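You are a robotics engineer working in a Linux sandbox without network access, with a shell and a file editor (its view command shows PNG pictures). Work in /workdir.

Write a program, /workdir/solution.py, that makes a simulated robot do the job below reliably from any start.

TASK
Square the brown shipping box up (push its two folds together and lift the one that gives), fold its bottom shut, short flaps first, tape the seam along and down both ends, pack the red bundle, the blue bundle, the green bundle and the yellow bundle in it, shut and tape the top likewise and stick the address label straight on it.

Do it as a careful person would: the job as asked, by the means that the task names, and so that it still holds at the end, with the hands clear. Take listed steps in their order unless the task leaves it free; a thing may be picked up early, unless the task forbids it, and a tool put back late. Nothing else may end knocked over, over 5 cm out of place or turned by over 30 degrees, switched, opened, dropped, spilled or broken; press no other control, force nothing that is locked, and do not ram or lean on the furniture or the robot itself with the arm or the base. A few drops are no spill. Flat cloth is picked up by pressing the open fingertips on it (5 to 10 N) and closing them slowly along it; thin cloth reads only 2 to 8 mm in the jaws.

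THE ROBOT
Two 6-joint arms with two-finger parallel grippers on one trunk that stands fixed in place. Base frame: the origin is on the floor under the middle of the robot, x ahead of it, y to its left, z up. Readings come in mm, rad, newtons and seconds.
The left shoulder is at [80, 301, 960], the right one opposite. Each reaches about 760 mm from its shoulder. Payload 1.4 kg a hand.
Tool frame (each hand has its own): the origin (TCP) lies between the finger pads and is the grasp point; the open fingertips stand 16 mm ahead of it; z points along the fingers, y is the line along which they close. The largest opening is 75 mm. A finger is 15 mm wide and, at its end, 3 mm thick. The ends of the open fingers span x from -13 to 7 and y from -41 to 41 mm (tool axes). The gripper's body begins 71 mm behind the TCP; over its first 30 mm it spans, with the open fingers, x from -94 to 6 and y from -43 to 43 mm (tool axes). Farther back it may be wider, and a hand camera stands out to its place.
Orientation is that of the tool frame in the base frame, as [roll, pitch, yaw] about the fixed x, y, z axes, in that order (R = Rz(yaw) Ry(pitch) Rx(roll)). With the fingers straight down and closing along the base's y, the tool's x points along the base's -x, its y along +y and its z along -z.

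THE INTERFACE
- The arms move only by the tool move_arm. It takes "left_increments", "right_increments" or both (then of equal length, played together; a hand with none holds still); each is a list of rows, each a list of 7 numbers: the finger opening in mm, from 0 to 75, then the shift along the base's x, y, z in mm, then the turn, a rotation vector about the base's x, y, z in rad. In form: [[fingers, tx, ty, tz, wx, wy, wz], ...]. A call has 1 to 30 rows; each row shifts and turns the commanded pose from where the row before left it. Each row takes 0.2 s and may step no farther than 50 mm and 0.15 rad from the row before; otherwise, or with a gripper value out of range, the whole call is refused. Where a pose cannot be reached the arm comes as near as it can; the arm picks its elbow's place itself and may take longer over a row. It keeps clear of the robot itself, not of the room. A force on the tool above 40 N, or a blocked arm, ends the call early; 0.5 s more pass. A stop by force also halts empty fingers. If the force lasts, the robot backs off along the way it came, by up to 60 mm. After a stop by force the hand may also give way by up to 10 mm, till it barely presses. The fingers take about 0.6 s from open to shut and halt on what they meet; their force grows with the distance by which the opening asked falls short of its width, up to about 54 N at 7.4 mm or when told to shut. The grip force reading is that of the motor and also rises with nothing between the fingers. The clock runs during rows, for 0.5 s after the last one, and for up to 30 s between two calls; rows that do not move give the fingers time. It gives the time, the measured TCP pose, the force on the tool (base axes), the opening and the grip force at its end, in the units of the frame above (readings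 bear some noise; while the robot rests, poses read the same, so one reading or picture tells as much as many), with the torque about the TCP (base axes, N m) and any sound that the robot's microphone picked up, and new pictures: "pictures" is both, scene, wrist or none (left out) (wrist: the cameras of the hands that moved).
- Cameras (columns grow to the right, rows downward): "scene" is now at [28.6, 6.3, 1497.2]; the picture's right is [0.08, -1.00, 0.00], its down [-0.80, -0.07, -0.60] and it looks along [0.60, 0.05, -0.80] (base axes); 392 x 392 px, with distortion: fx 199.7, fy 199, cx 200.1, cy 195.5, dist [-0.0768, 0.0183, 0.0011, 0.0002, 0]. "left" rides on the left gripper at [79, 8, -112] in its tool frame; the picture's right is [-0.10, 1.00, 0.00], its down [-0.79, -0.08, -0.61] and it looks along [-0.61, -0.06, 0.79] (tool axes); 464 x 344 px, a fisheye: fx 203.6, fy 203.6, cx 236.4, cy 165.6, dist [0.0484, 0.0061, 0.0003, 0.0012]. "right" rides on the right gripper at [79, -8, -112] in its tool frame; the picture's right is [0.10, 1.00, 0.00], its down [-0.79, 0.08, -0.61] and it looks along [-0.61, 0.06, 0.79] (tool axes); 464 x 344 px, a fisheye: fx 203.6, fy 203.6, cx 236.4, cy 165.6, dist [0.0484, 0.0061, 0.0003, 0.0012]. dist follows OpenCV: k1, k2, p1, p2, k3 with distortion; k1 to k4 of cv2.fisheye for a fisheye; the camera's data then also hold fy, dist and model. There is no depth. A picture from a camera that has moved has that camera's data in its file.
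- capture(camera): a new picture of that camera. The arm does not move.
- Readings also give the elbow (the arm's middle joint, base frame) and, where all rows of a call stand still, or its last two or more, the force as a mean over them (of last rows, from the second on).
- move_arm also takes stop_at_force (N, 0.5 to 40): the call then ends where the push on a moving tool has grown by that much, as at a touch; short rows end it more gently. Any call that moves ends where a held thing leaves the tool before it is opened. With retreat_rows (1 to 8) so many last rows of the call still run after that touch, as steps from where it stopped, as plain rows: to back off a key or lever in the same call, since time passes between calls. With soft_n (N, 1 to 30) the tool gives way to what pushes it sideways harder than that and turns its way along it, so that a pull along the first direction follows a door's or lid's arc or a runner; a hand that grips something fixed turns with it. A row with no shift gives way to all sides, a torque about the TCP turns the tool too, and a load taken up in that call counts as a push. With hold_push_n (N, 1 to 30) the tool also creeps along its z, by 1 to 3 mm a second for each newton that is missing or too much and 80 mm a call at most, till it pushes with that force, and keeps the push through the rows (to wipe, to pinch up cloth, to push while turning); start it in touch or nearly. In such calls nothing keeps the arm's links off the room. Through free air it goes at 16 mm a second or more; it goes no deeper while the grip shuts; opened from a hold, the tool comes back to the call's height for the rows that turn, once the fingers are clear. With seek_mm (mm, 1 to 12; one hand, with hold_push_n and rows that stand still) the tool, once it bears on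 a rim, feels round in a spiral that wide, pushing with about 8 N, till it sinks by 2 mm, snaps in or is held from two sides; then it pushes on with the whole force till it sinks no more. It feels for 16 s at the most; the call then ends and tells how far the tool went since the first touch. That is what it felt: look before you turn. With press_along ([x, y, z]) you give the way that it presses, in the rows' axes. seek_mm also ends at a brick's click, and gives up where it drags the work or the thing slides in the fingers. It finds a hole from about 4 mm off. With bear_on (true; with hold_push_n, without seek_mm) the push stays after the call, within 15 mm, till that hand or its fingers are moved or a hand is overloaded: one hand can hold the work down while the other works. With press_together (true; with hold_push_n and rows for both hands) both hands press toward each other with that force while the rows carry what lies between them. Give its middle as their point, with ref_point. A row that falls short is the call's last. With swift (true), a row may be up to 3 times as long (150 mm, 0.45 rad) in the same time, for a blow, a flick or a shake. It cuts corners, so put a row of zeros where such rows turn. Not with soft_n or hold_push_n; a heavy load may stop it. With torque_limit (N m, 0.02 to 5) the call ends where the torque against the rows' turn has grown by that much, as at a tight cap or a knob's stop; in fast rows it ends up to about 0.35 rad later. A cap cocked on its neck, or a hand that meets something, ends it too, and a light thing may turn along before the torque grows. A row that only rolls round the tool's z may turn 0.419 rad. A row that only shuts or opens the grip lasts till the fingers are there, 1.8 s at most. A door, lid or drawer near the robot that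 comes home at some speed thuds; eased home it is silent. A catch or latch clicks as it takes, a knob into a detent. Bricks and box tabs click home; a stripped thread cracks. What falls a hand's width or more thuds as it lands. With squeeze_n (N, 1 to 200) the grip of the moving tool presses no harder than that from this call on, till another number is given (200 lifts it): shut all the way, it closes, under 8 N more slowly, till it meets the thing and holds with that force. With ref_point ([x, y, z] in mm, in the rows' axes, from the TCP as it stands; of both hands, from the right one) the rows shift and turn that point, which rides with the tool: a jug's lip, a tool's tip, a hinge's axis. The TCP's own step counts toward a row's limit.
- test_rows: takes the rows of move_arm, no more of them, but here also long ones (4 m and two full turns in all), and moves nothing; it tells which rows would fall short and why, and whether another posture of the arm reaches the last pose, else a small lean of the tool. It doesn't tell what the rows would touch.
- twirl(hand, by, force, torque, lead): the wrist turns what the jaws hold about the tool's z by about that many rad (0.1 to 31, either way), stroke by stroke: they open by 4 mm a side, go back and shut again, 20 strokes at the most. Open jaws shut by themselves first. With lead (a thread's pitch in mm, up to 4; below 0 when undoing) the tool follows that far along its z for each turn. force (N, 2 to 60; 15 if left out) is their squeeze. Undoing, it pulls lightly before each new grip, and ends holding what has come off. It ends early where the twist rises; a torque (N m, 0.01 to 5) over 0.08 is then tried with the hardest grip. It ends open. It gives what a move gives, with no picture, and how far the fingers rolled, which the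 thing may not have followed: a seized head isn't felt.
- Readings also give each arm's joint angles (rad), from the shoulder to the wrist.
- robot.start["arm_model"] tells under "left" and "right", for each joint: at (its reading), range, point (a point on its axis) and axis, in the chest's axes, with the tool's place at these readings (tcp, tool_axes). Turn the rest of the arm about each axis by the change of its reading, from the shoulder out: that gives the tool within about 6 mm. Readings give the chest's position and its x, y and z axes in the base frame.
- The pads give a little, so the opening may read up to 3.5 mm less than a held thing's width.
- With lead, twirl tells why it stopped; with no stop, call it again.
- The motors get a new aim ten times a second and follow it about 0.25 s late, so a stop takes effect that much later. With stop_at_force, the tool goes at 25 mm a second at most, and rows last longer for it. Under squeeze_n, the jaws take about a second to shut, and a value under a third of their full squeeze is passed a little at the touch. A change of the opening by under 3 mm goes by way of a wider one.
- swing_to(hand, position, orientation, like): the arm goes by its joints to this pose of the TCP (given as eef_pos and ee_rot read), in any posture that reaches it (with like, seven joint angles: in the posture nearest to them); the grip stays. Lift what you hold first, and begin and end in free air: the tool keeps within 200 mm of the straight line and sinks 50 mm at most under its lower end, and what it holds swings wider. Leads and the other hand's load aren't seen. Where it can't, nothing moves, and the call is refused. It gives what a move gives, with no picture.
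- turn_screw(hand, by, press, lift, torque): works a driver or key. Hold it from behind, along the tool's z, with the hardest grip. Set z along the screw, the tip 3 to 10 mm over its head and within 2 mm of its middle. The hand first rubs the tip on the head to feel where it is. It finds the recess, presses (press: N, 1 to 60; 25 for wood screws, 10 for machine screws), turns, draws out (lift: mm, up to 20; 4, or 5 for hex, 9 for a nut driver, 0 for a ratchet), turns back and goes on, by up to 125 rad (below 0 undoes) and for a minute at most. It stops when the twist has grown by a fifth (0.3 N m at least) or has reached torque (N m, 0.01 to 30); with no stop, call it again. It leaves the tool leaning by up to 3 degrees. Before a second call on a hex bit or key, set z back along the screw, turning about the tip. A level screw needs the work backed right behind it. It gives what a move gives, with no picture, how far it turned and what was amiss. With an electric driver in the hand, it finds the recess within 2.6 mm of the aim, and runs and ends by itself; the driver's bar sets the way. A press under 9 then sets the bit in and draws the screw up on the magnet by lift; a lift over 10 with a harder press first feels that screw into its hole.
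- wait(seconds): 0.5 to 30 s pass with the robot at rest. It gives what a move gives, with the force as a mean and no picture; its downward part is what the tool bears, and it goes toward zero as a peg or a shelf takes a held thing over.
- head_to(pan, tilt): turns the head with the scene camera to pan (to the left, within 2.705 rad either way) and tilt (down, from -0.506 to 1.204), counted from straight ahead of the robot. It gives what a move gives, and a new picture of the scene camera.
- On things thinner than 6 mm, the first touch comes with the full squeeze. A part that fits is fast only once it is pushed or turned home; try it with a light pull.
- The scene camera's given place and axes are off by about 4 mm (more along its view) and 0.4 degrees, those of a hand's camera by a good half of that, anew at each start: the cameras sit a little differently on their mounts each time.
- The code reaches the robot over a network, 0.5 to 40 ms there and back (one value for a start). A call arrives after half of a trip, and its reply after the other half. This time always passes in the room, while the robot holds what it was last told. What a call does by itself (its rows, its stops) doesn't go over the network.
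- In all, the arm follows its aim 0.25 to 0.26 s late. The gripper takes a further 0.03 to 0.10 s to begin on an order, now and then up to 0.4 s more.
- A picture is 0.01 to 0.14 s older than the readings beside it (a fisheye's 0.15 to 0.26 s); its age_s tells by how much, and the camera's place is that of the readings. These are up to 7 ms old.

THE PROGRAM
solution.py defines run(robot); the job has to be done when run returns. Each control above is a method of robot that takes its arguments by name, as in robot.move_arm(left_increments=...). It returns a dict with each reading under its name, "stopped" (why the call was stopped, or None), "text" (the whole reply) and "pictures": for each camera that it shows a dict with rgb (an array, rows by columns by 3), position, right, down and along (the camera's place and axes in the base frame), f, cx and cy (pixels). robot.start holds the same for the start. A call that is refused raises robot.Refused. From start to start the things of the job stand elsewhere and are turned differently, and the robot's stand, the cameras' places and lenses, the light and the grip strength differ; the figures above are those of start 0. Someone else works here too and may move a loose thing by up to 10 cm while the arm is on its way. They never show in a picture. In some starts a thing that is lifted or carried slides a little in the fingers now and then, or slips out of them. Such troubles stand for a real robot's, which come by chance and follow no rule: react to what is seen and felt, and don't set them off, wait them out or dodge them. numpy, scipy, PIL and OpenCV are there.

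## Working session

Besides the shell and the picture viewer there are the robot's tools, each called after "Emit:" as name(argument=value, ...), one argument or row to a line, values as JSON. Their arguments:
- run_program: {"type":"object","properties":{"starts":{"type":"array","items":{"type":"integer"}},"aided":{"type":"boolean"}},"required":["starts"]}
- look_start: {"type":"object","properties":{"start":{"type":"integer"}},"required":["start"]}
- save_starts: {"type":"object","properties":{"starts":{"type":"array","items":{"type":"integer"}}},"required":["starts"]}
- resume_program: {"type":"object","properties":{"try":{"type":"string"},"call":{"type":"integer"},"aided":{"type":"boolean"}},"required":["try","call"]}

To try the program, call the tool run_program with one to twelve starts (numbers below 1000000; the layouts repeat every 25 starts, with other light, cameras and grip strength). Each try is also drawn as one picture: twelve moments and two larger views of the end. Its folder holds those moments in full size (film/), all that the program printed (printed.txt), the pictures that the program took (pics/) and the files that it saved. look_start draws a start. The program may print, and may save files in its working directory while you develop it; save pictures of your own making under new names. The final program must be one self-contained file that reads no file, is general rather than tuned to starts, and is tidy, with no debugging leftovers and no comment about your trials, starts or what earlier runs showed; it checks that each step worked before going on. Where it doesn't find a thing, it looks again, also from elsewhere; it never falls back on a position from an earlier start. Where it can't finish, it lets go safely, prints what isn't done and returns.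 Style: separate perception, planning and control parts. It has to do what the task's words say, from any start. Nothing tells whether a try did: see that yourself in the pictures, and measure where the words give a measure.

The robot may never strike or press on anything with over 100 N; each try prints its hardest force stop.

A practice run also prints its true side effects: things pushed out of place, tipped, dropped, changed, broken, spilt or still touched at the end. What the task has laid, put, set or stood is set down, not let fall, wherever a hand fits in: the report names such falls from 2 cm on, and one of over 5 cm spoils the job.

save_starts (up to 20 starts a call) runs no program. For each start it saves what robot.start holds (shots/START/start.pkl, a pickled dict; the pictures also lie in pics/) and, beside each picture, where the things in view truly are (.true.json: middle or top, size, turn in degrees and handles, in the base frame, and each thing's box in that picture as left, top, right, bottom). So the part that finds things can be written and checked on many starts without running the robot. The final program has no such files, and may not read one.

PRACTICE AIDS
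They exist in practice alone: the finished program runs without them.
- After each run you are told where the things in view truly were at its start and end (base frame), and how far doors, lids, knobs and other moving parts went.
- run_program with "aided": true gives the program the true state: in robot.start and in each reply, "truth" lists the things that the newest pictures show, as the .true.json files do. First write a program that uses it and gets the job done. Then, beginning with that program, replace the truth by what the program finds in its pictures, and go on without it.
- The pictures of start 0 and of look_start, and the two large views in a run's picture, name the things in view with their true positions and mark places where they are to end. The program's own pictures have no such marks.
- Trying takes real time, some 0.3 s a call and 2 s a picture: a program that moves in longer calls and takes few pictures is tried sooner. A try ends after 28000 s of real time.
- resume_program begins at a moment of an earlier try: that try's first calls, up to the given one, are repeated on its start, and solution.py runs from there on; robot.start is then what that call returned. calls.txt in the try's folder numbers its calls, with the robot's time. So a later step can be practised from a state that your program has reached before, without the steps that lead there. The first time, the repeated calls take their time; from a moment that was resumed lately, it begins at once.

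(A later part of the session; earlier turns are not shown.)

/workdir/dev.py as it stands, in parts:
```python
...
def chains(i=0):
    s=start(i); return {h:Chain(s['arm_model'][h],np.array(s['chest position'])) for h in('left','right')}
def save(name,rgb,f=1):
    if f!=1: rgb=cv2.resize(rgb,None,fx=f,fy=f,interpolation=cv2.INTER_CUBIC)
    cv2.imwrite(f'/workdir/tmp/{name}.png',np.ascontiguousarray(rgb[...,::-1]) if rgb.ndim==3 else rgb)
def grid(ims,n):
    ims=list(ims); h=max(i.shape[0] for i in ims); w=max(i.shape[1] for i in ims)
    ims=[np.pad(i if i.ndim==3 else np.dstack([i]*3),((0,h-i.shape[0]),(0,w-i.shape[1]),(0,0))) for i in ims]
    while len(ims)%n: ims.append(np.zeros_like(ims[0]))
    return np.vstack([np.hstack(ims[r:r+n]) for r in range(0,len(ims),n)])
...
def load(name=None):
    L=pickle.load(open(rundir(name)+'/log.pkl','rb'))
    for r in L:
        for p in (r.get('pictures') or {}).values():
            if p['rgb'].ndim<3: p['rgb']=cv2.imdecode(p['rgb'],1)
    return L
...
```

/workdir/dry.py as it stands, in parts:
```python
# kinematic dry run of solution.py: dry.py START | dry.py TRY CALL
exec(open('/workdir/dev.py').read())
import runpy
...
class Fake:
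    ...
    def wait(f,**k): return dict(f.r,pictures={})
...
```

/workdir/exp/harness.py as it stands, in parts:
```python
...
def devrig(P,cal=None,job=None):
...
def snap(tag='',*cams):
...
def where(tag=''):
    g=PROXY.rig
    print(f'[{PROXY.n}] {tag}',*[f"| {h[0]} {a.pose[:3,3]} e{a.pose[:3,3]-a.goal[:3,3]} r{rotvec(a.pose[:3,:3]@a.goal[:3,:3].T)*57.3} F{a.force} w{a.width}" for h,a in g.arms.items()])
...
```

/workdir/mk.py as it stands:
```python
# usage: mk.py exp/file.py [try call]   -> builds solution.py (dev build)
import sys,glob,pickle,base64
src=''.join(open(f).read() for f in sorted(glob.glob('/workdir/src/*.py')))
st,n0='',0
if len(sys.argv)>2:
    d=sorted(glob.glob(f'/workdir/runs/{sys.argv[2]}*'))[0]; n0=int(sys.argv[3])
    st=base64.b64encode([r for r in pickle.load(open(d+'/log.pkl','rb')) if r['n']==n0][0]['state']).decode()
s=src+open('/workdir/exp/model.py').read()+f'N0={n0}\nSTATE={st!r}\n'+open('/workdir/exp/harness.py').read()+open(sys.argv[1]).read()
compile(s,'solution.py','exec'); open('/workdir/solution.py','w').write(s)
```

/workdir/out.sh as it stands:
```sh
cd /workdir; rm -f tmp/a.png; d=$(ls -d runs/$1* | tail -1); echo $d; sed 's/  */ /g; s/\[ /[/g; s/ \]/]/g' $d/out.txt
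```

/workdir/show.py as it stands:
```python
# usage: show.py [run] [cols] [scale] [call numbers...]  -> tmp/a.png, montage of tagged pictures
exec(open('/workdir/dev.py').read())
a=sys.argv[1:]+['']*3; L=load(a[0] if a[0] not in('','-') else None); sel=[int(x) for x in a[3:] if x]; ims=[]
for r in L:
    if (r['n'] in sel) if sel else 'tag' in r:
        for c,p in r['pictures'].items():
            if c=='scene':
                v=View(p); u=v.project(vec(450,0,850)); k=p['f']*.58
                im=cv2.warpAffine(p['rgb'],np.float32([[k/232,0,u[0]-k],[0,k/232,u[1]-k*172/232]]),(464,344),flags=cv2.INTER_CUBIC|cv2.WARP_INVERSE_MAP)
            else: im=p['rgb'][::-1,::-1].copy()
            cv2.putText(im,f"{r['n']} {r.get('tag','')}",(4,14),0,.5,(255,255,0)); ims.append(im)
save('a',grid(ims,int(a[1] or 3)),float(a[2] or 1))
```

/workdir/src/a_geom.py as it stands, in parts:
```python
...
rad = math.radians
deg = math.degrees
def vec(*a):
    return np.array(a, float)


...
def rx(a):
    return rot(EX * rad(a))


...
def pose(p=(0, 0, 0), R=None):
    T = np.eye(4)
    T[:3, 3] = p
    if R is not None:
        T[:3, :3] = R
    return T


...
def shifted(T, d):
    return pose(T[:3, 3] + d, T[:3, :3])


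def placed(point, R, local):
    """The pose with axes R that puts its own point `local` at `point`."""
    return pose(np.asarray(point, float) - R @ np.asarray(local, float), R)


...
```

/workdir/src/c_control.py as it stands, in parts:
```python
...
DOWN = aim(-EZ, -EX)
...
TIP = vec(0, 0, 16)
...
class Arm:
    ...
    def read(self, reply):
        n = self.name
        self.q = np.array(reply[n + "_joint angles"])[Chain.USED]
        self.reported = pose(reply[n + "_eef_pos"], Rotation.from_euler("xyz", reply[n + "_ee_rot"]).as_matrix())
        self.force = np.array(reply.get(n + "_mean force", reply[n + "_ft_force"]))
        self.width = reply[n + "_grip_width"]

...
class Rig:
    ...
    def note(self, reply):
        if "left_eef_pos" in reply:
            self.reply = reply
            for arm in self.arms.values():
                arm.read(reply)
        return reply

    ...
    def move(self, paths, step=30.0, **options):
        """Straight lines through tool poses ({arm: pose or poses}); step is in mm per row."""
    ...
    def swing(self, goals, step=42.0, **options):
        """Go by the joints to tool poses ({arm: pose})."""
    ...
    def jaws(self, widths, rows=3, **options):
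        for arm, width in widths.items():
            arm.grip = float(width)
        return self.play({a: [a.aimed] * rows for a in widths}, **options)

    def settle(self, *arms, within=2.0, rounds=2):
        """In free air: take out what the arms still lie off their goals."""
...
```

```bash
cd /workdir && sh out.sh && python3 show.py - 4 0.7
```

```text
runs/009_start6
[5] | l [437.3 203.5 765.9] e[9.4 -0.6 17.4] r[-2.1 -2.5 0.4] F[-6.6 0.5 15.] w0.0 | r [430.2 -220.8 773.2] e[2.3 3.9 9.7] r[1.3 -0.8 0.1] F[-3. 0.8 10.6] w43.6
[6] | l [437.4 193.9 767.] e[9.4 -2.2 18.5] r[-4.1 -3. 0.5] F[0.1 3.6 13.4] w0.0 | r [431.5 -213.4 768.5] e[3.5 1.3 5.] r[-0.2 -0.9 -0.2] F[-2.7 0. 10.9] w43.7
[7] t=7.9 down: kbf=0 ktf=0 kw=178 fbf=0 lbf=0 ltf=0 lw=2 rbf=-0 rw=2
[8] 16 | l [430.9 170.5 772.8] e[2.9 -25.6 24.3] r[-7.4 -1.5 -0.7] F[1.6 6.6 8.9] w0.0 | r [430.6 -189.4 767.8] e[2.6 25.3 4.3] r[4.8 -0.5 -0.2] F[-2. -11.3 5.4] w44.2
[9] | l [431.3 170.4 773.1] e[3.3 -25.8 24.5] r[-7.5 -1.5 -0.7] F[0.6 7.5 9.1] w0.0 | r [412.7 -184. 789.5] e[-15.3 25.7 -9.2] r[4.5 4.1 -0.1] F[-3.3 -9.9 -2.2] w44.6
[11] t=11.7 16: kbf=0 ktf=0 kw=178 box[464.0, 80.0, 747.0] yaw-95.0 tilt3 fbf=0 lbf=0 ltf=0 lw=2 rbf=-0 rw=2
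[13] 22 | l [431.9 168.7 773.7] e[3.9 -27.4 25.1] r[-7.8 -1.4 -0.5] F[0.7 11.3 9.5] w0.0 | r [410.2 -182.7 769.1] e[-17.7 32. 5.6] r[5.8 4.2 -0.4] F[-3.1 -13.7 5.5] w44.9
[14] | l [432.3 168.5 774.] e[4.4 -27.6 25.4] r[-7.9 -1.3 -0.4] F[1.6 11.9 9.9] w0.0 | r [398.7 -178.1 790.3] e[-29.2 31.6 -8.4] r[5.6 7.3 -0.5] F[-4.4 -14.8 -1.9] w44.8
[16] t=16.9 22: kbf=0 ktf=0 kw=178 box[461.0, 82.0, 748.0] yaw-98.0 tilt3 fbf=0 lbf=0 ltf=0 lw=2 rbf=-0 rw=2
[18] 28 | l [434.4 164. 783.7] e[6.4 -32.1 35.1] r[-11.5 -1.4 0.2] F[1.8 13.2 9.6] w0.0 | r [396.2 -176. 770.4] e[-31.7 38.7 6.9] r[6.7 7.9 -0.6] F[-3.6 -17.9 4.2] w45.3
[19] | l [437.9 162.5 787.8] e[10. -33.6 39.3] r[-12.5 -2.3 0.1] F[1.9 13.3 11.] w0.0 | r [384. -165.6 794.6] e[-44. 44.2 -4.1] r[7.6 11.2 -0.4] F[-7.1 -17.2 -2.6] w45.3
[21] t=22.0 28: kbf=0 ktf=0 kw=178 box[461.0, 90.0, 748.0] yaw-101.0 tilt3 fbf=0 lbf=0 ltf=0 lw=2 rbf=-0 rw=2
[23] | l [439.1 182.6 766.9] e[11.1 -13.5 18.3] r[-5.3 -3.8 -0.1] F[1.1 0.4 10.2] w0.0 | r [430. -170.7 853.5] e[2. 4.4 -13.3] r[0.2 0.3 -0.] F[-0.8 -2. -2.5] w43.9
[25] t=26.4 40: kbf=0 ktf=0 kw=178 box[477.0, 89.0, 767.0] yaw-94.0 tilt12 fbf=0 lbf=0 ltf=0 lw=2 rbf=-0 rw=2
[26] | l [438.8 186.2 768.9] e[10.8 -9.9 20.4] r[-5.6 -2.5 1.] F[2. 3. 11.] w0.0 | r [430.4 -146.1 893.6] e[2.6 -29.4 -18.] r[-6.7 0.9 -1.3] F[-3.7 -9.4 -0.5] w44.6
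[28] t=28.9 65: kbf=0 ktf=0 kw=178 box[477.0, 99.0, 780.0] yaw-94.0 tilt18 fbf=0 lbf=0 ltf=0 lw=2 rbf=-0 rw=2
[29] | l [438.5 196.4 771.9] e[10.6 0.3 23.3] r[-5.9 -0.5 3.1] F[1.2 9.6 12.2] w0.0 | r [440.5 -117.7 915.6] e[12.5 -72.9 -11.9] r[-15.3 -1.2 -2.3] F[-4.6 -19.7 3.4] w45.2
[31] t=31.3 90: kbf=0 ktf=0 kw=178 box[479.0, 115.0, 787.0] yaw-93.0 tilt23 fbf=0 lbf=0 ltf=0 lw=2 rbf=-0 rw=2
[32] | l [439.1 207.9 772.1] e[11.1 11.8 23.5] r[-4.8 0.3 4.5] F[0.2 15.5 13.8] w0.0 | r [438.9 -101. 905.4] e[11.1 -114.4 -11.8] r[-22.6 -0.3 -2.7] F[-5. -27. 5.4] w46.0
[34] t=33.8 110: kbf=0 ktf=0 kw=178 box[479.0, 129.0, 785.0] yaw-93.0 tilt21 fbf=0 lbf=0 ltf=0 lw=2 rbf=-0 rw=2
[35] | l [442.3 223.4 770.8] e[14.3 27.3 22.2] r[-2.6 0.6 6.2] F[-2.1 21.7 15.5] w0.0 | r [446.4 -82.9 888.9] e[18.5 -147.4 1.2] r[-26.3 0.5 -1.9] F[-3.6 -34.8 10.8] w46.3
[37] t=36.2 130: kbf=0 ktf=0 kw=178 box[483.0, 149.0, 780.0] yaw-92.0 tilt19 fbf=0 lbf=0 ltf=0 lw=2 rbf=-0 rw=2
[38] | l [442.6 225.2 770.5] e[14.6 29.1 22.] r[-2.3 0.7 6.5] F[-1.4 22.9 15.8] w0.0 | r [445.9 -80.8 889.3] e[18. -145.3 1.6] r[-26.3 0.4 -2.3] F[-1.6 -33. 10.6] w46.3
[39] | l [445.6 221.9 773.8] e[17.7 25.8 25.3] r[-3.1 -0.3 6.3] F[-2.3 16.6 16.5] w0.0 | r [403.7 -79.2 893.3] e[-24.2 -92.5 -24.1] r[-22.6 7.6 -0.9] F[3.8 -11.3 4.5] w45.2
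[40] t=44.2 110: kbf=0 ktf=0 kw=178 box[471.0, 154.0, 779.0] yaw-100.0 tilt18 fbf=0 lbf=0 ltf=0 lw=2 rbf=-0 rw=2
[41] | l [449.4 217.6 775.1] e[21.4 21.5 26.5] r[-3.4 -2.1 5.6] F[-1.9 13.9 16.5] w0.0 | r [416.8 -89.2 904.3] e[-11.2 -44.5 -23.3] r[-11.7 4.4 -0.8] F[4.1 -5.6 2.4] w44.8
[42] t=46.6 90: kbf=0 ktf=0 kw=178 box[476.0, 151.0, 780.0] yaw-98.0 tilt19 fbf=0 lbf=0 ltf=0 lw=2 rbf=-0 rw=2
[43] | l [450.3 204.2 772.] e[22.4 8.1 23.5] r[-3. -4. 3.1] F[1.2 7.2 11.7] w0.0 | r [427.9 -120.1 895.8] e[-0. -17.2 -21.6] r[-5. 1.4 -0.7] F[4.8 -0.9 -0.2] w44.2
[44] t=49.0 70: kbf=0 ktf=0 kw=178 box[480.0, 129.0, 777.0] yaw-96.0 tilt17 fbf=-0 lbf=0 ltf=0 lw=2 rbf=-0 rw=2
[45] | l [440.7 194.5 766.3] e[12.7 -1.6 17.7] r[-2.8 -2.8 1.1] F[-0.1 3.4 9.5] w0.0 | r [434.2 -155.2 871.9] e[6.3 -1.1 -15.9] r[-1. -0.3 -0.2] F[4.4 1.2 -0.4] w43.9
[46] t=51.4 50: kbf=0 ktf=0 kw=178 box[479.0, 105.0, 742.0] yaw-95.0 tilt0 fbf=-0 lbf=0 ltf=0 lw=2 rbf=-0 rw=2
[47] | l [440.6 194.5 765.4] e[12.6 -1.6 16.9] r[-2.8 -2.9 1.1] F[0.1 2.9 10.3] w0.0 | r [433.7 -193.3 833.6] e[5.8 -1.2 -9.] r[-1.1 -1.3 -0.1] F[0.2 0.8 1.5] w43.9
[48] t=53.8 30: kbf=0 kw=178 box[479.0, 104.0, 742.0] yaw-95.0 tilt0 fbf=-0 lbf=0 ltf=0 lw=2 rbf=-0 rw=2
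END call 48 real 70 cpu 1
```

View /workdir/tmp/a.png

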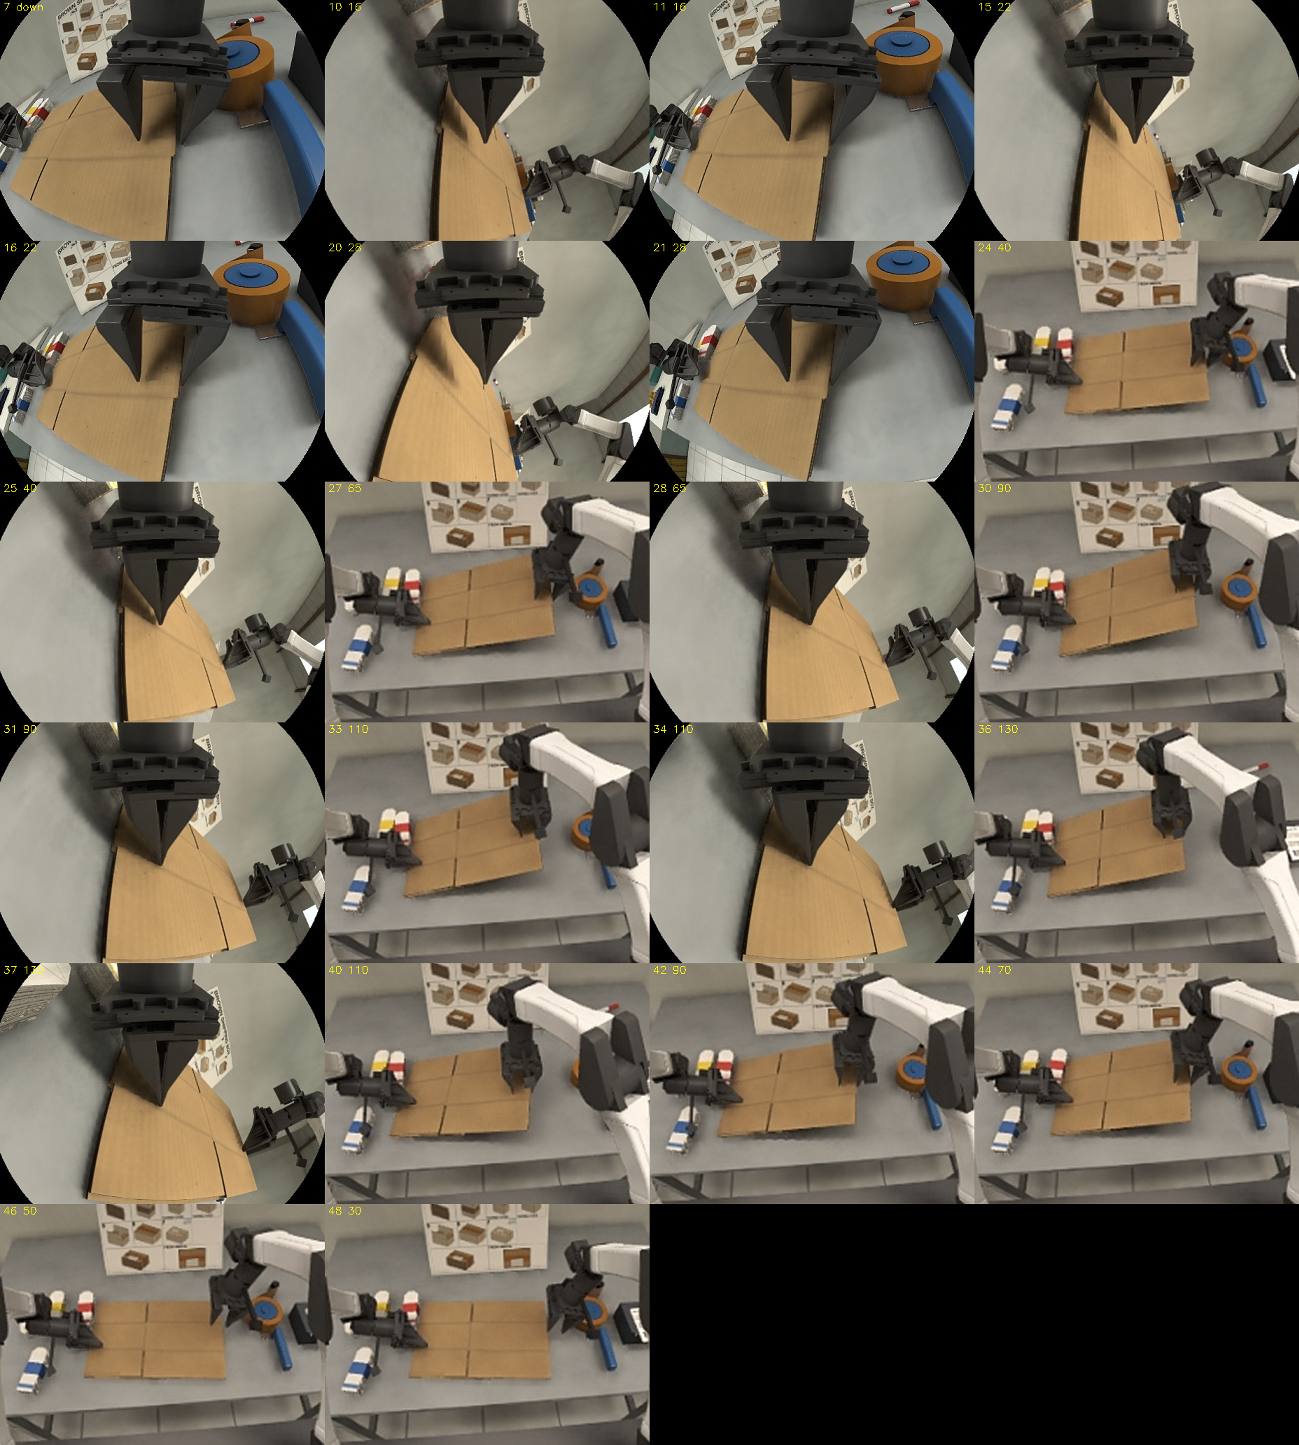

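```bash
cd /workdir
cat > exp/e7.py <<'E'
def main(P):
    g=devrig(P,6); L,R=g.left,g.right
    X=440; W=75
    RL=rx(-40)@DOWN; RR=rx(13)@DOWN
    def right(al,inward=0):
        r=170
        return placed((X,-60-r*math.cos(rad(al))+inward-4*math.sin(rad(al)),735+r*math.sin(rad(al))-np.interp(al,[14,40],[0,8])),RR,(0,-W/2,16))
    L.grip=0; R.grip=W; R.push_point=vec(0,-W/2,8)
    g.swing({L:placed((X,195,800),RL,TIP),R:shifted(right(2,-10),(0,0,70))})
    g.move({L:placed((X,192,750),RL,TIP),R:shifted(right(2,-10),(0,0,8))},15,rest=1); g.settle(L,R)
    g.move({L:placed((X,190,739),RL,TIP),R:right(2,-10)},10); where()
    g.move({L:placed((X,182,739),RL,TIP),R:right(2)},5); where()
    for F in (16,22,28,33):
        L.push=vec(0,-F,-2); R.push=vec(0,F,0); g.jaws({L:0,R:W},rows=7); where(F)
        g.move({R:right(14)},6); where(); snap(str(F),'left','right')
        if P.truth['back wall']['now']<172 or P.truth['left wall']['now']>8: break
        g.move({R:right(2)},10)
    else: return
    a0=14; L.push=vec(0,-2,-1); R.push=vec(0,2,0); g.jaws({L:0,R:W},rows=4)
    for a1 in (40,65,90,105,120):
        if a1==90: RL=rx(-52)@DOWN
        g.move({L:placed((X,182,739),RL,TIP),R:[right(a) for a in np.linspace(a0,a1,8)[1:]]},15,rest=2); a0=a1; where(); snap(str(a1),'scene','right')
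    g.note(P.wait(seconds=5)); where()
    for a1 in (100,80,60,40,20):
        R.push=vec(0,0,0); g.move({R:[shifted(right(a),(0,0,10)) for a in np.linspace(a0,a1,8)[1:]]},20,rest=2); a0=a1; where(); snap(str(a1),'scene')
E
python3 mk.py exp/e7.py && python3 dry.py 6
```

```text
dry ok END call 24 real 0 cpu 1
```

Emit:
run_program(
  starts=[6],
  aided=true,
)

```text
start 6: the program ran to its end; ended at 33 s after 33 calls; force stops 0; side effects: ct right is still touched; ct back is still touched; ct left is still touched; ct red is still touched; picture: runs/010_start6/film.png
truly, at the start (base frame, mm): red bundle middle [571.0, 227.0, 757.0], turned -179.0 degrees; brown shipping box inside top [415.0, 60.0, 828.0], turned -90.0 degrees; blue bundle middle [379.0, 372.0, 757.0], turned 169.0 degrees; green bundle middle [566.0, 431.0, 757.0], turned 16.0 degrees; yellow bundle middle [589.0, 305.0, 757.0], turned 177.0 degrees; address label middle [435.0, -470.0, 815.0], turned -90.0 degrees; brown shipping box back bottom flap middle [366.0, -110.0, 752.0], turned to 0.0 degrees (shut 90.0, open 0.0); brown shipping box front bottom flap middle [366.0, 60.0, 742.0], turned to 0.0 degrees (shut 90.0, open 0.0); brown shipping box left bottom flap middle [370.0, 95.0, 749.0], turned to 0.0 degrees (shut 90.0, open 0.0); brown shipping box back wall middle [460.0, -110.0, 752.0], turned to 178.0 degrees (shut 90.0, open 0.0); brown shipping box left wall middle [460.0, 95.0, 749.0], turned to 2.0 degrees (shut 90.0, open 0.0); brown shipping box back top flap middle [554.0, -110.0, 752.0], turned to 0.0 degrees (shut 90.0, open 0.0); brown shipping box front top flap middle [554.0, 60.0, 742.0], turned to 0.0 degrees (shut 90.0, open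 0.0); brown shipping box left top flap middle [550.0, 95.0, 749.0], turned to 0.0 degrees (shut 90.0, open 0.0); blue tape gun middle [473.0, -326.0, 769.0], turned 2.0 degrees
truly, at the end (base frame, mm): brown shipping box middle [469.0, 60.0, 747.0], turned -91.0 degrees; red bundle middle [585.0, 231.0, 757.0], turned -178.0 degrees; brown shipping box inside top [424.0, 57.0, 834.0], turned -91.0 degrees; blue bundle middle [379.0, 372.0, 757.0], turned 169.0 degrees; green bundle middle [566.0, 431.0, 757.0], turned 16.0 degrees; yellow bundle middle [589.0, 305.0, 757.0], turned 177.0 degrees; address label middle [435.0, -470.0, 815.0], turned -90.0 degrees; brown shipping box left wall middle [471.0, 211.0, 834.0], turned to 112.8 degrees (shut 90.0, open 0.0); brown shipping box back wall middle [469.0, 119.0, 910.0], turned to 67.2 degrees (shut 90.0, open 0.0); brown shipping box left bottom flap middle [381.0, 212.0, 834.0], turned to 0.0 degrees (shut 90.0, open 0.0); brown shipping box right wall middle [468.0, -32.0, 824.0], turned to 112.8 degrees (shut 90.0, open 0.0); brown shipping box back bottom flap middle [376.0, 120.0, 910.0], turned to 0.0 degrees (shut 90.0, open 0.0); brown shipping box right bottom flap middle [378.0, -31.0, 824.0], turned to -0.0 degrees (shut 90.0, open 0.0); brown shipping box left top flap middle [561.0, 210.0, 834.0], turned to 0.0 degrees (shut 90.0, open 0.0); brown shipping box back top flap middle [563.0, 118.0, 911.0], turned to 0.0 degrees (shut 90.0, open 0.0); brown shipping box front bottom flap middle [375.0, 61.0, 747.0], turned to 0.0 degrees (shut 90.0, open 0.0)
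truly, parts that move: brown shipping box back bottom flap turns from 90 (shut) to 0 (open) degrees: 0 at the start, 0 to 0 on the way, 0 at the end; brown shipping box front bottom flap turns from 90 (shut) to 0 (open) degrees: 0 at the start, 0 to 0 on the way, 0 at the end; brown shipping box left bottom flap turns from 90 (shut) to 0 (open) degrees: 0 at the start, 0 to 0 on the way, 0 at the end; brown shipping box back wall turns from 90 (shut) to 0 (open) degrees: 178 at the start, 67.2 to 178 on the way, 67.2 at the end; brown shipping box left wall turns from 90 (shut) to 0 (open) degrees: 2 at the start, 2 to 112.8 on the way, 112.8 at the end; brown shipping box back top flap turns from 90 (shut) to 0 (open) degrees: 0 at the start, 0 to 0 on the way, 0 at the end; brown shipping box front top flap turns from 90 (shut) to 0 (open) degrees: 0 at the start, 0 to 0 on the way, 0 at the end; brown shipping box left top flap turns from 90 (shut) to 0 (open) degrees: 0 at the start, 0 to 0 on the way, 0 at the end
```

```bash
cd /workdir && sh out.sh && python3 show.py - 5 0.5
```

```text
runs/010_start6
[5] | l [436.3 199. 753.] e[-3.7 -1.3 1.7] r[-0.1 0.7 0.] F[-3.2 0.3 3.3] w0.0 | r [438.1 -203.5 773.1] e[-1.8 3.6 8.1] r[0.9 0.2 0.1] F[-5.8 0.7 10.6] w74.9
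[6] | l [439.8 194.3 753.3] e[-0.2 2. 2.] r[-0.2 0.4 0.5] F[-1.4 3.5 4.1] w0.0 | r [438.7 -193.3 766.9] e[-1.3 3.8 2.] r[0.4 0.1 0.7] F[-5.7 -1.2 6.7] w74.5
[7] 16 | l [438.9 186.4 754.1] e[-1. -5.9 2.8] r[-0.8 0.3 -0.1] F[-1.8 15.1 3.5] w0.0 | r [439.5 -187.4 768.] e[-0.4 9.7 3.] r[1. 0. 0.4] F[-4. -16.7 5.9] w74.6
[8] | l [438.9 186.4 754.1] e[-1. -5.9 2.8] r[-0.8 0.4 -0.] F[-1.7 14.5 3.1] w0.0 | r [441.9 -186.7 788.1] e[1.9 6.3 -12.] r[1.1 0.1 0.4] F[-0.9 -14.7 -1.4] w75.1
[10] t=11.1 16: kbf=0 ktf=0 kw=178 box[461.0, 60.0, 747.0] yaw-90.0 tilt3 fbf=0 ftf=0 lbf=0 ltf=0 lw=2 rbf=-0
[12] 22 | l [438.7 184.2 754.7] e[-1.3 -8.1 3.4] r[-1.1 0.4 -0.2] F[-2.7 20.4 3.7] w0.0 | r [439.7 -186.3 767.9] e[-0.2 10.8 2.9] r[1.3 0.1 0.3] F[-0.5 -19.1 8.5] w75.1
[13] | l [438.5 184.2 754.7] e[-1.5 -8.1 3.4] r[-1.1 0.5 -0.2] F[-3. 20.7 3.] w0.0 | r [441.1 -184.5 788.7] e[1.2 8.5 -11.5] r[1.3 0.1 0.6] F[-0.2 -20.4 -2.2] w75.1
[15] t=16.2 22: kbf=0 ktf=0 kw=178 box[460.0, 60.0, 747.0] yaw-90.0 tilt3 fbf=0 lbf=0 ltf=0 lw=2 rbf=-0
[17] 28 | l [438.7 182.4 755.2] e[-1.3 -9.9 4.] r[-1.4 0.4 -0.2] F[-1.1 25.4 4.] w0.0 | r [439.8 -183.9 768.2] e[-0.1 13.2 3.2] r[1.6 0.2 0.5] F[-0.8 -24.4 7.8] w75.1
[18] | l [438.7 182.4 755.2] e[-1.3 -9.9 4.] r[-1.4 0.4 -0.2] F[-1. 24.6 4.3] w0.0 | r [440.7 -181.6 792.1] e[0.7 11.4 -8.] r[1.6 0.1 0.6] F[-1.5 -25.7 -0.2] w75.1
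[20] t=21.4 28: kbf=0 ktf=0 kw=170 box[460.0, 59.0, 742.0] yaw-90.0 tilt0 fbf=0 lbf=0 ltf=0 lw=10 rbf=-0
[22] | l [440. 190. 753.2] e[0. -2.3 2.] r[-0.4 0.3 0.2] F[-0.9 4.2 3.4] w0.0 | r [441.2 -179.1 846.] e[1.4 -19.2 -14.4] r[-4.4 0.8 0.1] F[-0.4 -7.2 -1.4] w75.0
[24] t=25.2 40: kbf=0 ktf=0 kw=167 box[460.0, 60.0, 756.0] yaw-90.0 tilt7 fbf=0 lbf=0 ltf=0 lw=13 rbf=-0
[25] | l [440. 190. 753.2] e[0. -2.3 2.] r[-0.4 0.3 0.2] F[-1.3 3.4 3.4] w0.0 | r [445.3 -114.9 903.9] e[5.3 -12.3 -1.2] r[-3.6 -1.4 0.6] F[-4.4 -6.6 2.5] w75.0
[27] t=27.6 65: kbf=0 ktf=0 kw=122 box[462.0, 59.0, 742.0] yaw-89.0 tilt0 fbf=0 lbf=0 ltf=0 lw=58 rbf=-0 rtf=-0 rw=58
[28] | l [449.9 195.3 757.7] e[9.9 0.7 8.9] r[0.1 -2.9 -1.] F[-5.4 1.1 6.2] w0.0 | r [447.3 -25.3 928.9] e[7.3 5.7 7.9] r[0.6 -2.8 0.] F[-5.1 -4.9 3.] w75.0
[30] t=30.5 90: kbf=0 ktf=0 kw=88 box[469.0, 61.0, 746.0] yaw-91.0 tilt2 lbf=0 ltf=0 lw=92 rbf=-0 rtf=-0 rw=92
[31] | l [449.6 194.5 757.9] e[9.6 -0.1 9.1] r[-0.3 -2.8 -0.9] F[-4.1 1.2 5.6] w0.0 | r [446.6 26.6 917.5] e[6.6 13.6 2.2] r[1.9 -2.6 0.6] F[-5.8 -5. -0.2] w75.0
[33] t=32.9 105: kbf=0 ktf=0 kw=67 box[469.0, 60.0, 747.0] yaw-91.0 tilt3 fbf=0 lbf=0 ltf=0 lw=113 rbf=-0 rw=113
Traceback (most recent call last):
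 File "solution.py", line 463, in run
 try: main(P)
 ~~~~^^^
 File "solution.py", line 491, in main
 g.move({L:placed((X,182,739),RL,TIP),R:[right(a) for a in np.linspace(a0,a1,8)[1:]]},15,rest=2); a0=a1; where(); snap(str(a1),'scene','right')
 ~~~~~~^^^^^^^^^^^^^^^^^^^^^^^^^^^^^^^^^^^^^^^^^^^^^^^^^^^^^^^^^^^^^^^^^^^^^^^^^^^^^^^^^^^^^^^^^
 File "solution.py", line 359, in move
 raise Trouble(f"the {arm.name} arm can't reach {leg[1][:3, 3].round()}")
<run_path>.Trouble: the right arm can't reach [440. 43. 904.]
END call 33 real 43 cpu 1
```

```bash
cd /workdir && cat > exp/e8.py <<'E'
def main(P):
    g=devrig(P,6); L,R=g.left,g.right
    X=440; W=75
    RR=rx(13)@DOWN
    def right(al,inward=0):
        r=170
        return placed((X,-60-r*math.cos(rad(al))+inward-4*math.sin(rad(al)),735+r*math.sin(rad(al))-np.interp(al,[14,40],[0,8])),RR,(0,-W/2,16))
    a0=105
    for i in range(2): g.note(P.wait(seconds=5)); where()
    for a1 in (85,65,45,25,10):
        R.push=vec(0,0,0); g.move({R:[shifted(right(a),(0,0,3)) for a in np.linspace(a0,a1,8)[1:]]},20,rest=2); a0=a1; where(); snap(str(a1),'scene')
    g.move({R:shifted(R.goal,(0,-30,40))}); snap('free')
E
python3 mk.py exp/e8.py 010 33 && python3 dry.py 010 33
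```

```text
dry ok END call 47 real 0 cpu 1
```

Emit:
resume_program(
  try="runs/010_start6",
  call=33,
  aided=true,
)

```text
start 6: the program ran to its end; ended at 57 s after 14 calls; force stops 0; side effects: ct red is still touched; picture: runs/011_start6/film.png
truly, at the start (base frame, mm): red bundle middle [571.0, 227.0, 757.0], turned -179.0 degrees; brown shipping box inside top [415.0, 60.0, 828.0], turned -90.0 degrees; blue bundle middle [379.0, 372.0, 757.0], turned 169.0 degrees; green bundle middle [566.0, 431.0, 757.0], turned 16.0 degrees; yellow bundle middle [589.0, 305.0, 757.0], turned 177.0 degrees; address label middle [435.0, -470.0, 815.0], turned -90.0 degrees; brown shipping box back bottom flap middle [366.0, -110.0, 752.0], turned to 0.0 degrees (shut 90.0, open 0.0); brown shipping box front bottom flap middle [366.0, 60.0, 742.0], turned to 0.0 degrees (shut 90.0, open 0.0); brown shipping box left bottom flap middle [370.0, 95.0, 749.0], turned to 0.0 degrees (shut 90.0, open 0.0); brown shipping box back wall middle [460.0, -110.0, 752.0], turned to 178.0 degrees (shut 90.0, open 0.0); brown shipping box left wall middle [460.0, 95.0, 749.0], turned to 2.0 degrees (shut 90.0, open 0.0); brown shipping box back top flap middle [554.0, -110.0, 752.0], turned to 0.0 degrees (shut 90.0, open 0.0); brown shipping box front top flap middle [554.0, 60.0, 742.0], turned to 0.0 degrees (shut 90.0, open 0.0); brown shipping box left top flap middle [550.0, 95.0, 749.0], turned to 0.0 degrees (shut 90.0, open 0.0); blue tape gun middle [473.0, -326.0, 769.0], turned 2.0 degrees
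truly, at the end (base frame, mm): red bundle middle [586.0, 230.0, 757.0], turned -177.0 degrees; brown shipping box inside top [423.0, 62.0, 828.0], turned -92.0 degrees; blue bundle middle [379.0, 372.0, 757.0], turned 169.0 degrees; green bundle middle [566.0, 431.0, 757.0], turned 16.0 degrees; yellow bundle middle [589.0, 305.0, 757.0], turned 177.0 degrees; address label middle [435.0, -470.0, 815.0], turned -90.0 degrees; brown shipping box left wall middle [469.0, 98.0, 765.0], turned to 13.1 degrees (shut 90.0, open 0.0); brown shipping box right wall middle [462.0, -143.0, 761.0], turned to 13.1 degrees (shut 90.0, open 0.0); brown shipping box left bottom flap middle [379.0, 101.0, 765.0], turned to 0.0 degrees (shut 90.0, open 0.0); blue tape gun middle [474.0, -329.0, 769.0], turned 1.0 degrees; brown shipping box right bottom flap middle [372.0, -140.0, 761.0], turned to -0.0 degrees (shut 90.0, open 0.0); brown shipping box back wall middle [463.0, -105.0, 784.0], turned to 166.9 degrees (shut 90.0, open 0.0); brown shipping box left top flap middle [558.0, 96.0, 765.0], turned to 0.0 degrees (shut 90.0, open 0.0); brown shipping box right top flap middle [551.0, -145.0, 761.0], turned to -0.0 degrees (shut 90.0, open 0.0); brown shipping box back bottom flap middle [369.0, -102.0, 784.0], turned to 0.0 degrees (shut 90.0, open 0.0); brown shipping box front bottom flap middle [374.0, 63.0, 742.0], turned to 0.5 degrees (shut 90.0, open 0.0)
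truly, parts that move: brown shipping box back bottom flap turns from 90 (shut) to 0 (open) degrees: 0 at the start, 0 to 0 on the way, 0 at the end; brown shipping box front bottom flap turns from 90 (shut) to 0 (open) degrees: 0 at the start, 0 to 0.5 on the way, 0.5 at the end; brown shipping box left bottom flap turns from 90 (shut) to 0 (open) degrees: 0 at the start, 0 to 0 on the way, 0 at the end; brown shipping box back wall turns from 90 (shut) to 0 (open) degrees: 178 at the start, 66.4 to 178 on the way, 166.9 at the end; brown shipping box left wall turns from 90 (shut) to 0 (open) degrees: 2 at the start, 2 to 113.6 on the way, 13.1 at the end; brown shipping box back top flap turns from 90 (shut) to 0 (open) degrees: 0 at the start, 0 to 0 on the way, 0 at the end; brown shipping box front top flap turns from 90 (shut) to 0 (open) degrees: 0 at the start, 0 to 0 on the way, 0 at the end; brown shipping box left top flap turns from 90 (shut) to 0 (open) degrees: 0 at the start, 0 to 0 on the way, 0 at the end
```

```bash
cd /workdir && sh out.sh && python3 show.py - 3 0.6
```

```text
runs/011_start6
[34] | l [449.9 193.8 758.3] e[10. -0.8 9.5] r[-0.7 -2.8 -0.9] F[-4. 0.8 5.4] w0.0 | r [446.4 26.7 917.5] e[6.5 13.7 2.3] r[1.9 -2.5 0.4] F[-5.8 -4.8 -0.2] w74.8
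[35] | l [450.2 193.6 758.1] e[10.3 -1. 9.3] r[-0.8 -2.8 -0.9] F[-3.9 0.7 5.1] w0.0 | r [446.4 27.4 918.] e[6.5 14.3 2.8] r[2. -2.6 0.4] F[-5.3 -4.5 0.1] w74.8
[36] | l [450.5 192.4 759.3] e[10.5 -2.2 10.5] r[-1.4 -2.5 -0.6] F[-3.1 0.1 4.6] w0.0 | r [443.7 -34.6 925.3] e[3.8 11.3 1.9] r[2.2 -0.7 0.2] F[5.5 3. 5.3] w74.8
[37] t=46.5 85: kbf=0 ktf=0 kw=86 box[466.0, 51.0, 742.0] yaw-92.0 tilt0 lbf=0 ltf=0 lw=94 rbf=-0 rtf=-0 rw=94
[38] | l [450.8 192.1 759.7] e[10.9 -2.5 10.9] r[-1.5 -2.5 -0.5] F[-2.9 0.3 4.5] w0.0 | r [440.5 -98.3 916.2] e[0.7 4.2 8.1] r[2.2 0. -0.1] F[3.9 -0.7 7.7] w74.8
[39] t=48.9 65: kbf=0 ktf=0 kw=109 box[466.0, 51.0, 742.0] yaw-92.0 tilt0 lbf=0 ltf=0 lw=71 rbf=-0 rtf=-0 rw=71
[40] | l [450.5 191.9 759.3] e[10.5 -2.7 10.5] r[-1.6 -2.4 -0.5] F[-3.1 0.4 4.7] w0.0 | r [441.1 -149. 873.5] e[1.1 1.1 -0.8] r[0.4 0. 0.3] F[2.2 -0.3 2.3] w74.8
[41] t=51.3 45: kbf=0 ktf=0 kw=137 box[467.0, 60.0, 742.0] yaw-92.0 tilt0 lbf=0 ltf=0 lw=43 rbf=-0 rtf=-0 rw=43
[42] | l [450.5 191.7 759.5] e[10.5 -2.9 10.7] r[-1.7 -2.4 -0.5] F[-2.8 0.5 4.5] w0.0 | r [441.9 -180.3 824.7] e[2. 2.5 -5.8] r[0.3 -0.4 0.5] F[-0.1 0.2 1.8] w74.8
[43] t=53.7 25: kbf=0 ktf=0 kw=157 box[468.0, 61.0, 742.0] yaw-92.0 tilt0 lbf=0 ltf=0 lw=23 rbf=-0 rtf=-0 rw=23
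[44] | l [450.5 191.7 759.5] e[10.5 -2.9 10.7] r[-1.7 -2.4 -0.5] F[-3.1 0.7 4.5] w0.0 | r [442.3 -192.5 786.5] e[2.4 2.7 -5.1] r[0.2 -0.5 0.6] F[0.1 0.3 2.4] w74.8
[45] t=56.1 10: kbf=0 ktf=0 kw=170 box[468.0, 61.0, 742.0] yaw-92.0 tilt0 lbf=0 ltf=0 lw=10 rbf=-0 rtf=-0 rw=10
[47] t=57.1 free: kbf=0 kw=167 box[467.0, 61.0, 742.0] yaw-92.0 tilt0 lbf=0 ltf=0 lw=13 rbf=-0 rtf=-0 rw=13
END call 47 real 27 cpu 1
```

```bash
cd /workdir && cat > exp/e8.py <<'E'
def main(P):
    g=devrig(P,6); L,R=g.left,g.right
    R.push=vec(0,0,0)
    g.move({R:shifted(R.goal,(0,-30,16))},10); where(); snap('a')
    g.move({R:shifted(R.goal,(0,-30,14))},10); where(); snap('b')
    g.move({R:shifted(R.goal,(-20,-50,20))},10); where(); snap('c')
    g.swing({R:pose((300,-350,950),DOWN)}); snap('free')
    g.note(P.wait(seconds=10)); snap('10s')
E
python3 mk.py exp/e8.py 010 33 && python3 dry.py 010 33
```

```text
dry ok END call 43 real 0 cpu 1
```

Emit:
resume_program(
  try="runs/010_start6",
  call=33,
  aided=true,
)

```text
start 6: the program ran to its end; ended at 51 s after 10 calls; force stops 0; side effects: ct left is still touched; ct red is still touched; picture: runs/012_start6/film.png
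truly, at the start (base frame, mm): red bundle middle [571.0, 227.0, 757.0], turned -179.0 degrees; brown shipping box inside top [415.0, 60.0, 828.0], turned -90.0 degrees; blue bundle middle [379.0, 372.0, 757.0], turned 169.0 degrees; green bundle middle [566.0, 431.0, 757.0], turned 16.0 degrees; yellow bundle middle [589.0, 305.0, 757.0], turned 177.0 degrees; address label middle [435.0, -470.0, 815.0], turned -90.0 degrees; brown shipping box back bottom flap middle [366.0, -110.0, 752.0], turned to 0.0 degrees (shut 90.0, open 0.0); brown shipping box front bottom flap middle [366.0, 60.0, 742.0], turned to 0.0 degrees (shut 90.0, open 0.0); brown shipping box left bottom flap middle [370.0, 95.0, 749.0], turned to 0.0 degrees (shut 90.0, open 0.0); brown shipping box back wall middle [460.0, -110.0, 752.0], turned to 178.0 degrees (shut 90.0, open 0.0); brown shipping box left wall middle [460.0, 95.0, 749.0], turned to 2.0 degrees (shut 90.0, open 0.0); brown shipping box back top flap middle [554.0, -110.0, 752.0], turned to 0.0 degrees (shut 90.0, open 0.0); brown shipping box front top flap middle [554.0, 60.0, 742.0], turned to 0.0 degrees (shut 90.0, open 0.0); brown shipping box left top flap middle [550.0, 95.0, 749.0], turned to 0.0 degrees (shut 90.0, open 0.0); blue tape gun middle [473.0, -326.0, 769.0], turned 2.0 degrees
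truly, at the end (base frame, mm): brown shipping box middle [461.0, 56.0, 745.0], turned -95.0 degrees; red bundle middle [586.0, 230.0, 757.0], turned -177.0 degrees; brown shipping box inside top [416.0, 57.0, 832.0], turned -95.0 degrees; blue bundle middle [379.0, 372.0, 757.0], turned 169.0 degrees; green bundle middle [566.0, 431.0, 757.0], turned 16.0 degrees; yellow bundle middle [589.0, 305.0, 757.0], turned 177.0 degrees; address label middle [435.0, -470.0, 815.0], turned -90.0 degrees; brown shipping box left wall middle [466.0, 112.0, 808.0], turned to 42.1 degrees (shut 90.0, open 0.0); brown shipping box left bottom flap middle [376.0, 120.0, 808.0], turned to 0.0 degrees (shut 90.0, open 0.0); brown shipping box left top flap middle [555.0, 105.0, 808.0], turned to 0.0 degrees (shut 90.0, open 0.0); brown shipping box front bottom flap middle [367.0, 64.0, 746.0], turned to 0.9 degrees (shut 90.0, open 0.0); label feeder middle [461.0, -470.0, 777.0], turned -90.0 degrees; blue tape gun middle [474.0, -329.0, 769.0], turned 1.0 degrees; brown shipping box right bottom flap middle [355.0, -122.0, 797.0], turned to -0.0 degrees (shut 90.0, open 0.0); brown shipping box back wall middle [450.0, -73.0, 859.0], turned to 137.9 degrees (shut 90.0, open 0.0); brown shipping box back bottom flap middle [356.0, -65.0, 859.0], turned to 0.0 degrees (shut 90.0, open 0.0)
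truly, parts that move: brown shipping box back bottom flap turns from 90 (shut) to 0 (open) degrees: 0 at the start, 0 to 0 on the way, 0 at the end; brown shipping box front bottom flap turns from 90 (shut) to 0 (open) degrees: 0 at the start, 0 to 0.9 on the way, 0.9 at the end; brown shipping box left bottom flap turns from 90 (shut) to 0 (open) degrees: 0 at the start, 0 to 0 on the way, 0 at the end; brown shipping box back wall turns from 90 (shut) to 0 (open) degrees: 178 at the start, 67.2 to 178 on the way, 137.9 at the end; brown shipping box left wall turns from 90 (shut) to 0 (open) degrees: 2 at the start, 2 to 112.8 on the way, 42.1 at the end; brown shipping box back top flap turns from 90 (shut) to 0 (open) degrees: 0 at the start, 0 to 0 on the way, 0 at the end; brown shipping box front top flap turns from 90 (shut) to 0 (open) degrees: 0 at the start, 0 to 0 on the way, 0 at the end; brown shipping box left top flap turns from 90 (shut) to 0 (open) degrees: 0 at the start, 0 to 0 on the way, 0 at the end
```

```bash
cd /workdir && sh out.sh && python3 show.py - 3 0.6
```

```text
runs/012_start6
[34] | l [449.9 194.1 757.9] e[9.9 -0.5 9.1] r[-0.5 -2.8 -0.9] F[-4.7 0.8 5.7] w0.0 | r [446.4 -8.4 927.1] e[6.6 8.5 -4.1] r[1.2 -1.4 -0.1] F[4.6 3.4 4.7] w74.8
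[35] t=34.4 a: kbf=0 ktf=0 kw=78 box[469.0, 60.0, 747.0] yaw-91.0 tilt2 fbf=1 lbf=0 ltf=0 lw=102 rbf=-0 rtf=-0 rw=102
[36] | l [449.9 193.8 758.4] e[10. -0.8 9.6] r[-0.7 -2.8 -0.9] F[-3. 1.5 5.3] w0.0 | r [443.7 -42.2 930.4] e[3.9 4.7 -14.8] r[0.1 0. 0.4] F[4.7 1.8 0.7] w74.8
[37] t=36.0 b: kbf=0 ktf=0 kw=92 box[469.0, 59.0, 747.0] yaw-91.0 tilt2 fbf=1 lbf=0 ltf=0 lw=88 rbf=-0 rtf=-0 rw=88
[38] | l [449.9 192.9 758.7] e[10. -1.7 9.9] r[-1.1 -2.5 -0.6] F[-3. 0.2 5.8] w0.0 | r [425.1 -92.9 952.8] e[5.5 3.9 -12.5] r[-0.5 0.3 0.3] F[4.4 1.9 1.5] w74.8
[39] t=37.8 c: kbf=0 ktf=0 kw=138 box[461.0, 57.0, 745.0] yaw-95.0 tilt2 fbf=1 lbf=0 ltf=0 lw=42 rbf=-0 rtf=-0 rw=42
[41] t=40.0 free: kbf=0 kw=138 box[461.0, 57.0, 745.0] yaw-95.0 tilt2 fbf=1 lbf=0 ltf=0 lw=42 rbf=-0
[43] t=50.6 10s: kbf=0 kw=138 box[461.0, 56.0, 745.0] yaw-95.0 tilt2 fbf=1 lbf=0 ltf=0 lw=42 rbf=-0
END call 43 real 19 cpu 0
```

```bash
cd /workdir
cat > tmp/t.py <<'E'
exec(open('/workdir/dev.py').read())
L=load('002'); ims=[]
for i,r in enumerate(L):
    if 'right' in (r.get('pictures') or {}):
        p=r['pictures']['right']; im=p['rgb'][::-1,::-1].copy(); cv2.putText(im,str(i),(4,14),0,.5,(255,255,0)); ims.append(im); print(i,p['position'],p['along'])
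save('a',grid(ims[1:],4),.7)
E
python3 tmp/t.py
```

```text
1 [ 415.5  -64.9 1021.1] [0.95 0.06 0.32]
2 [ 533.3   21.6 1003.2] [0.94 0.05 0.34]
3 [ 532.2 -156.2  978.8] [0.96 0.05 0.29]
4 [ 550.2 -151.7  916.9] [0.95 0.05 0.32]
5 [530.6 -18.1 916. ] [0.94 0.07 0.33]
6 [ 545.7 -165.6  864.3] [0.99 0.05 0.11]
7 [ 446.7 -315.9 1013.1] [ 0.69  0.04 -0.72]
8 [ 497.4 -324.1  943.6] [ 0.86  0.06 -0.5 ]
9 [ 512.2 -331.1  930.2] [ 0.87  0.05 -0.5 ]
10 [ 378.9 -297.2  947.9] [ 0.65  0.06 -0.76]
11 [ 427.  -467.1 1003.5] [ 0.69  0.03 -0.72]
12 [ 237.3 -468.9  956.4] [ 0.95  0.05 -0.31]
13 [ 130.5 -469.6 1110.6] [ 0.66  0.08 -0.74]
```

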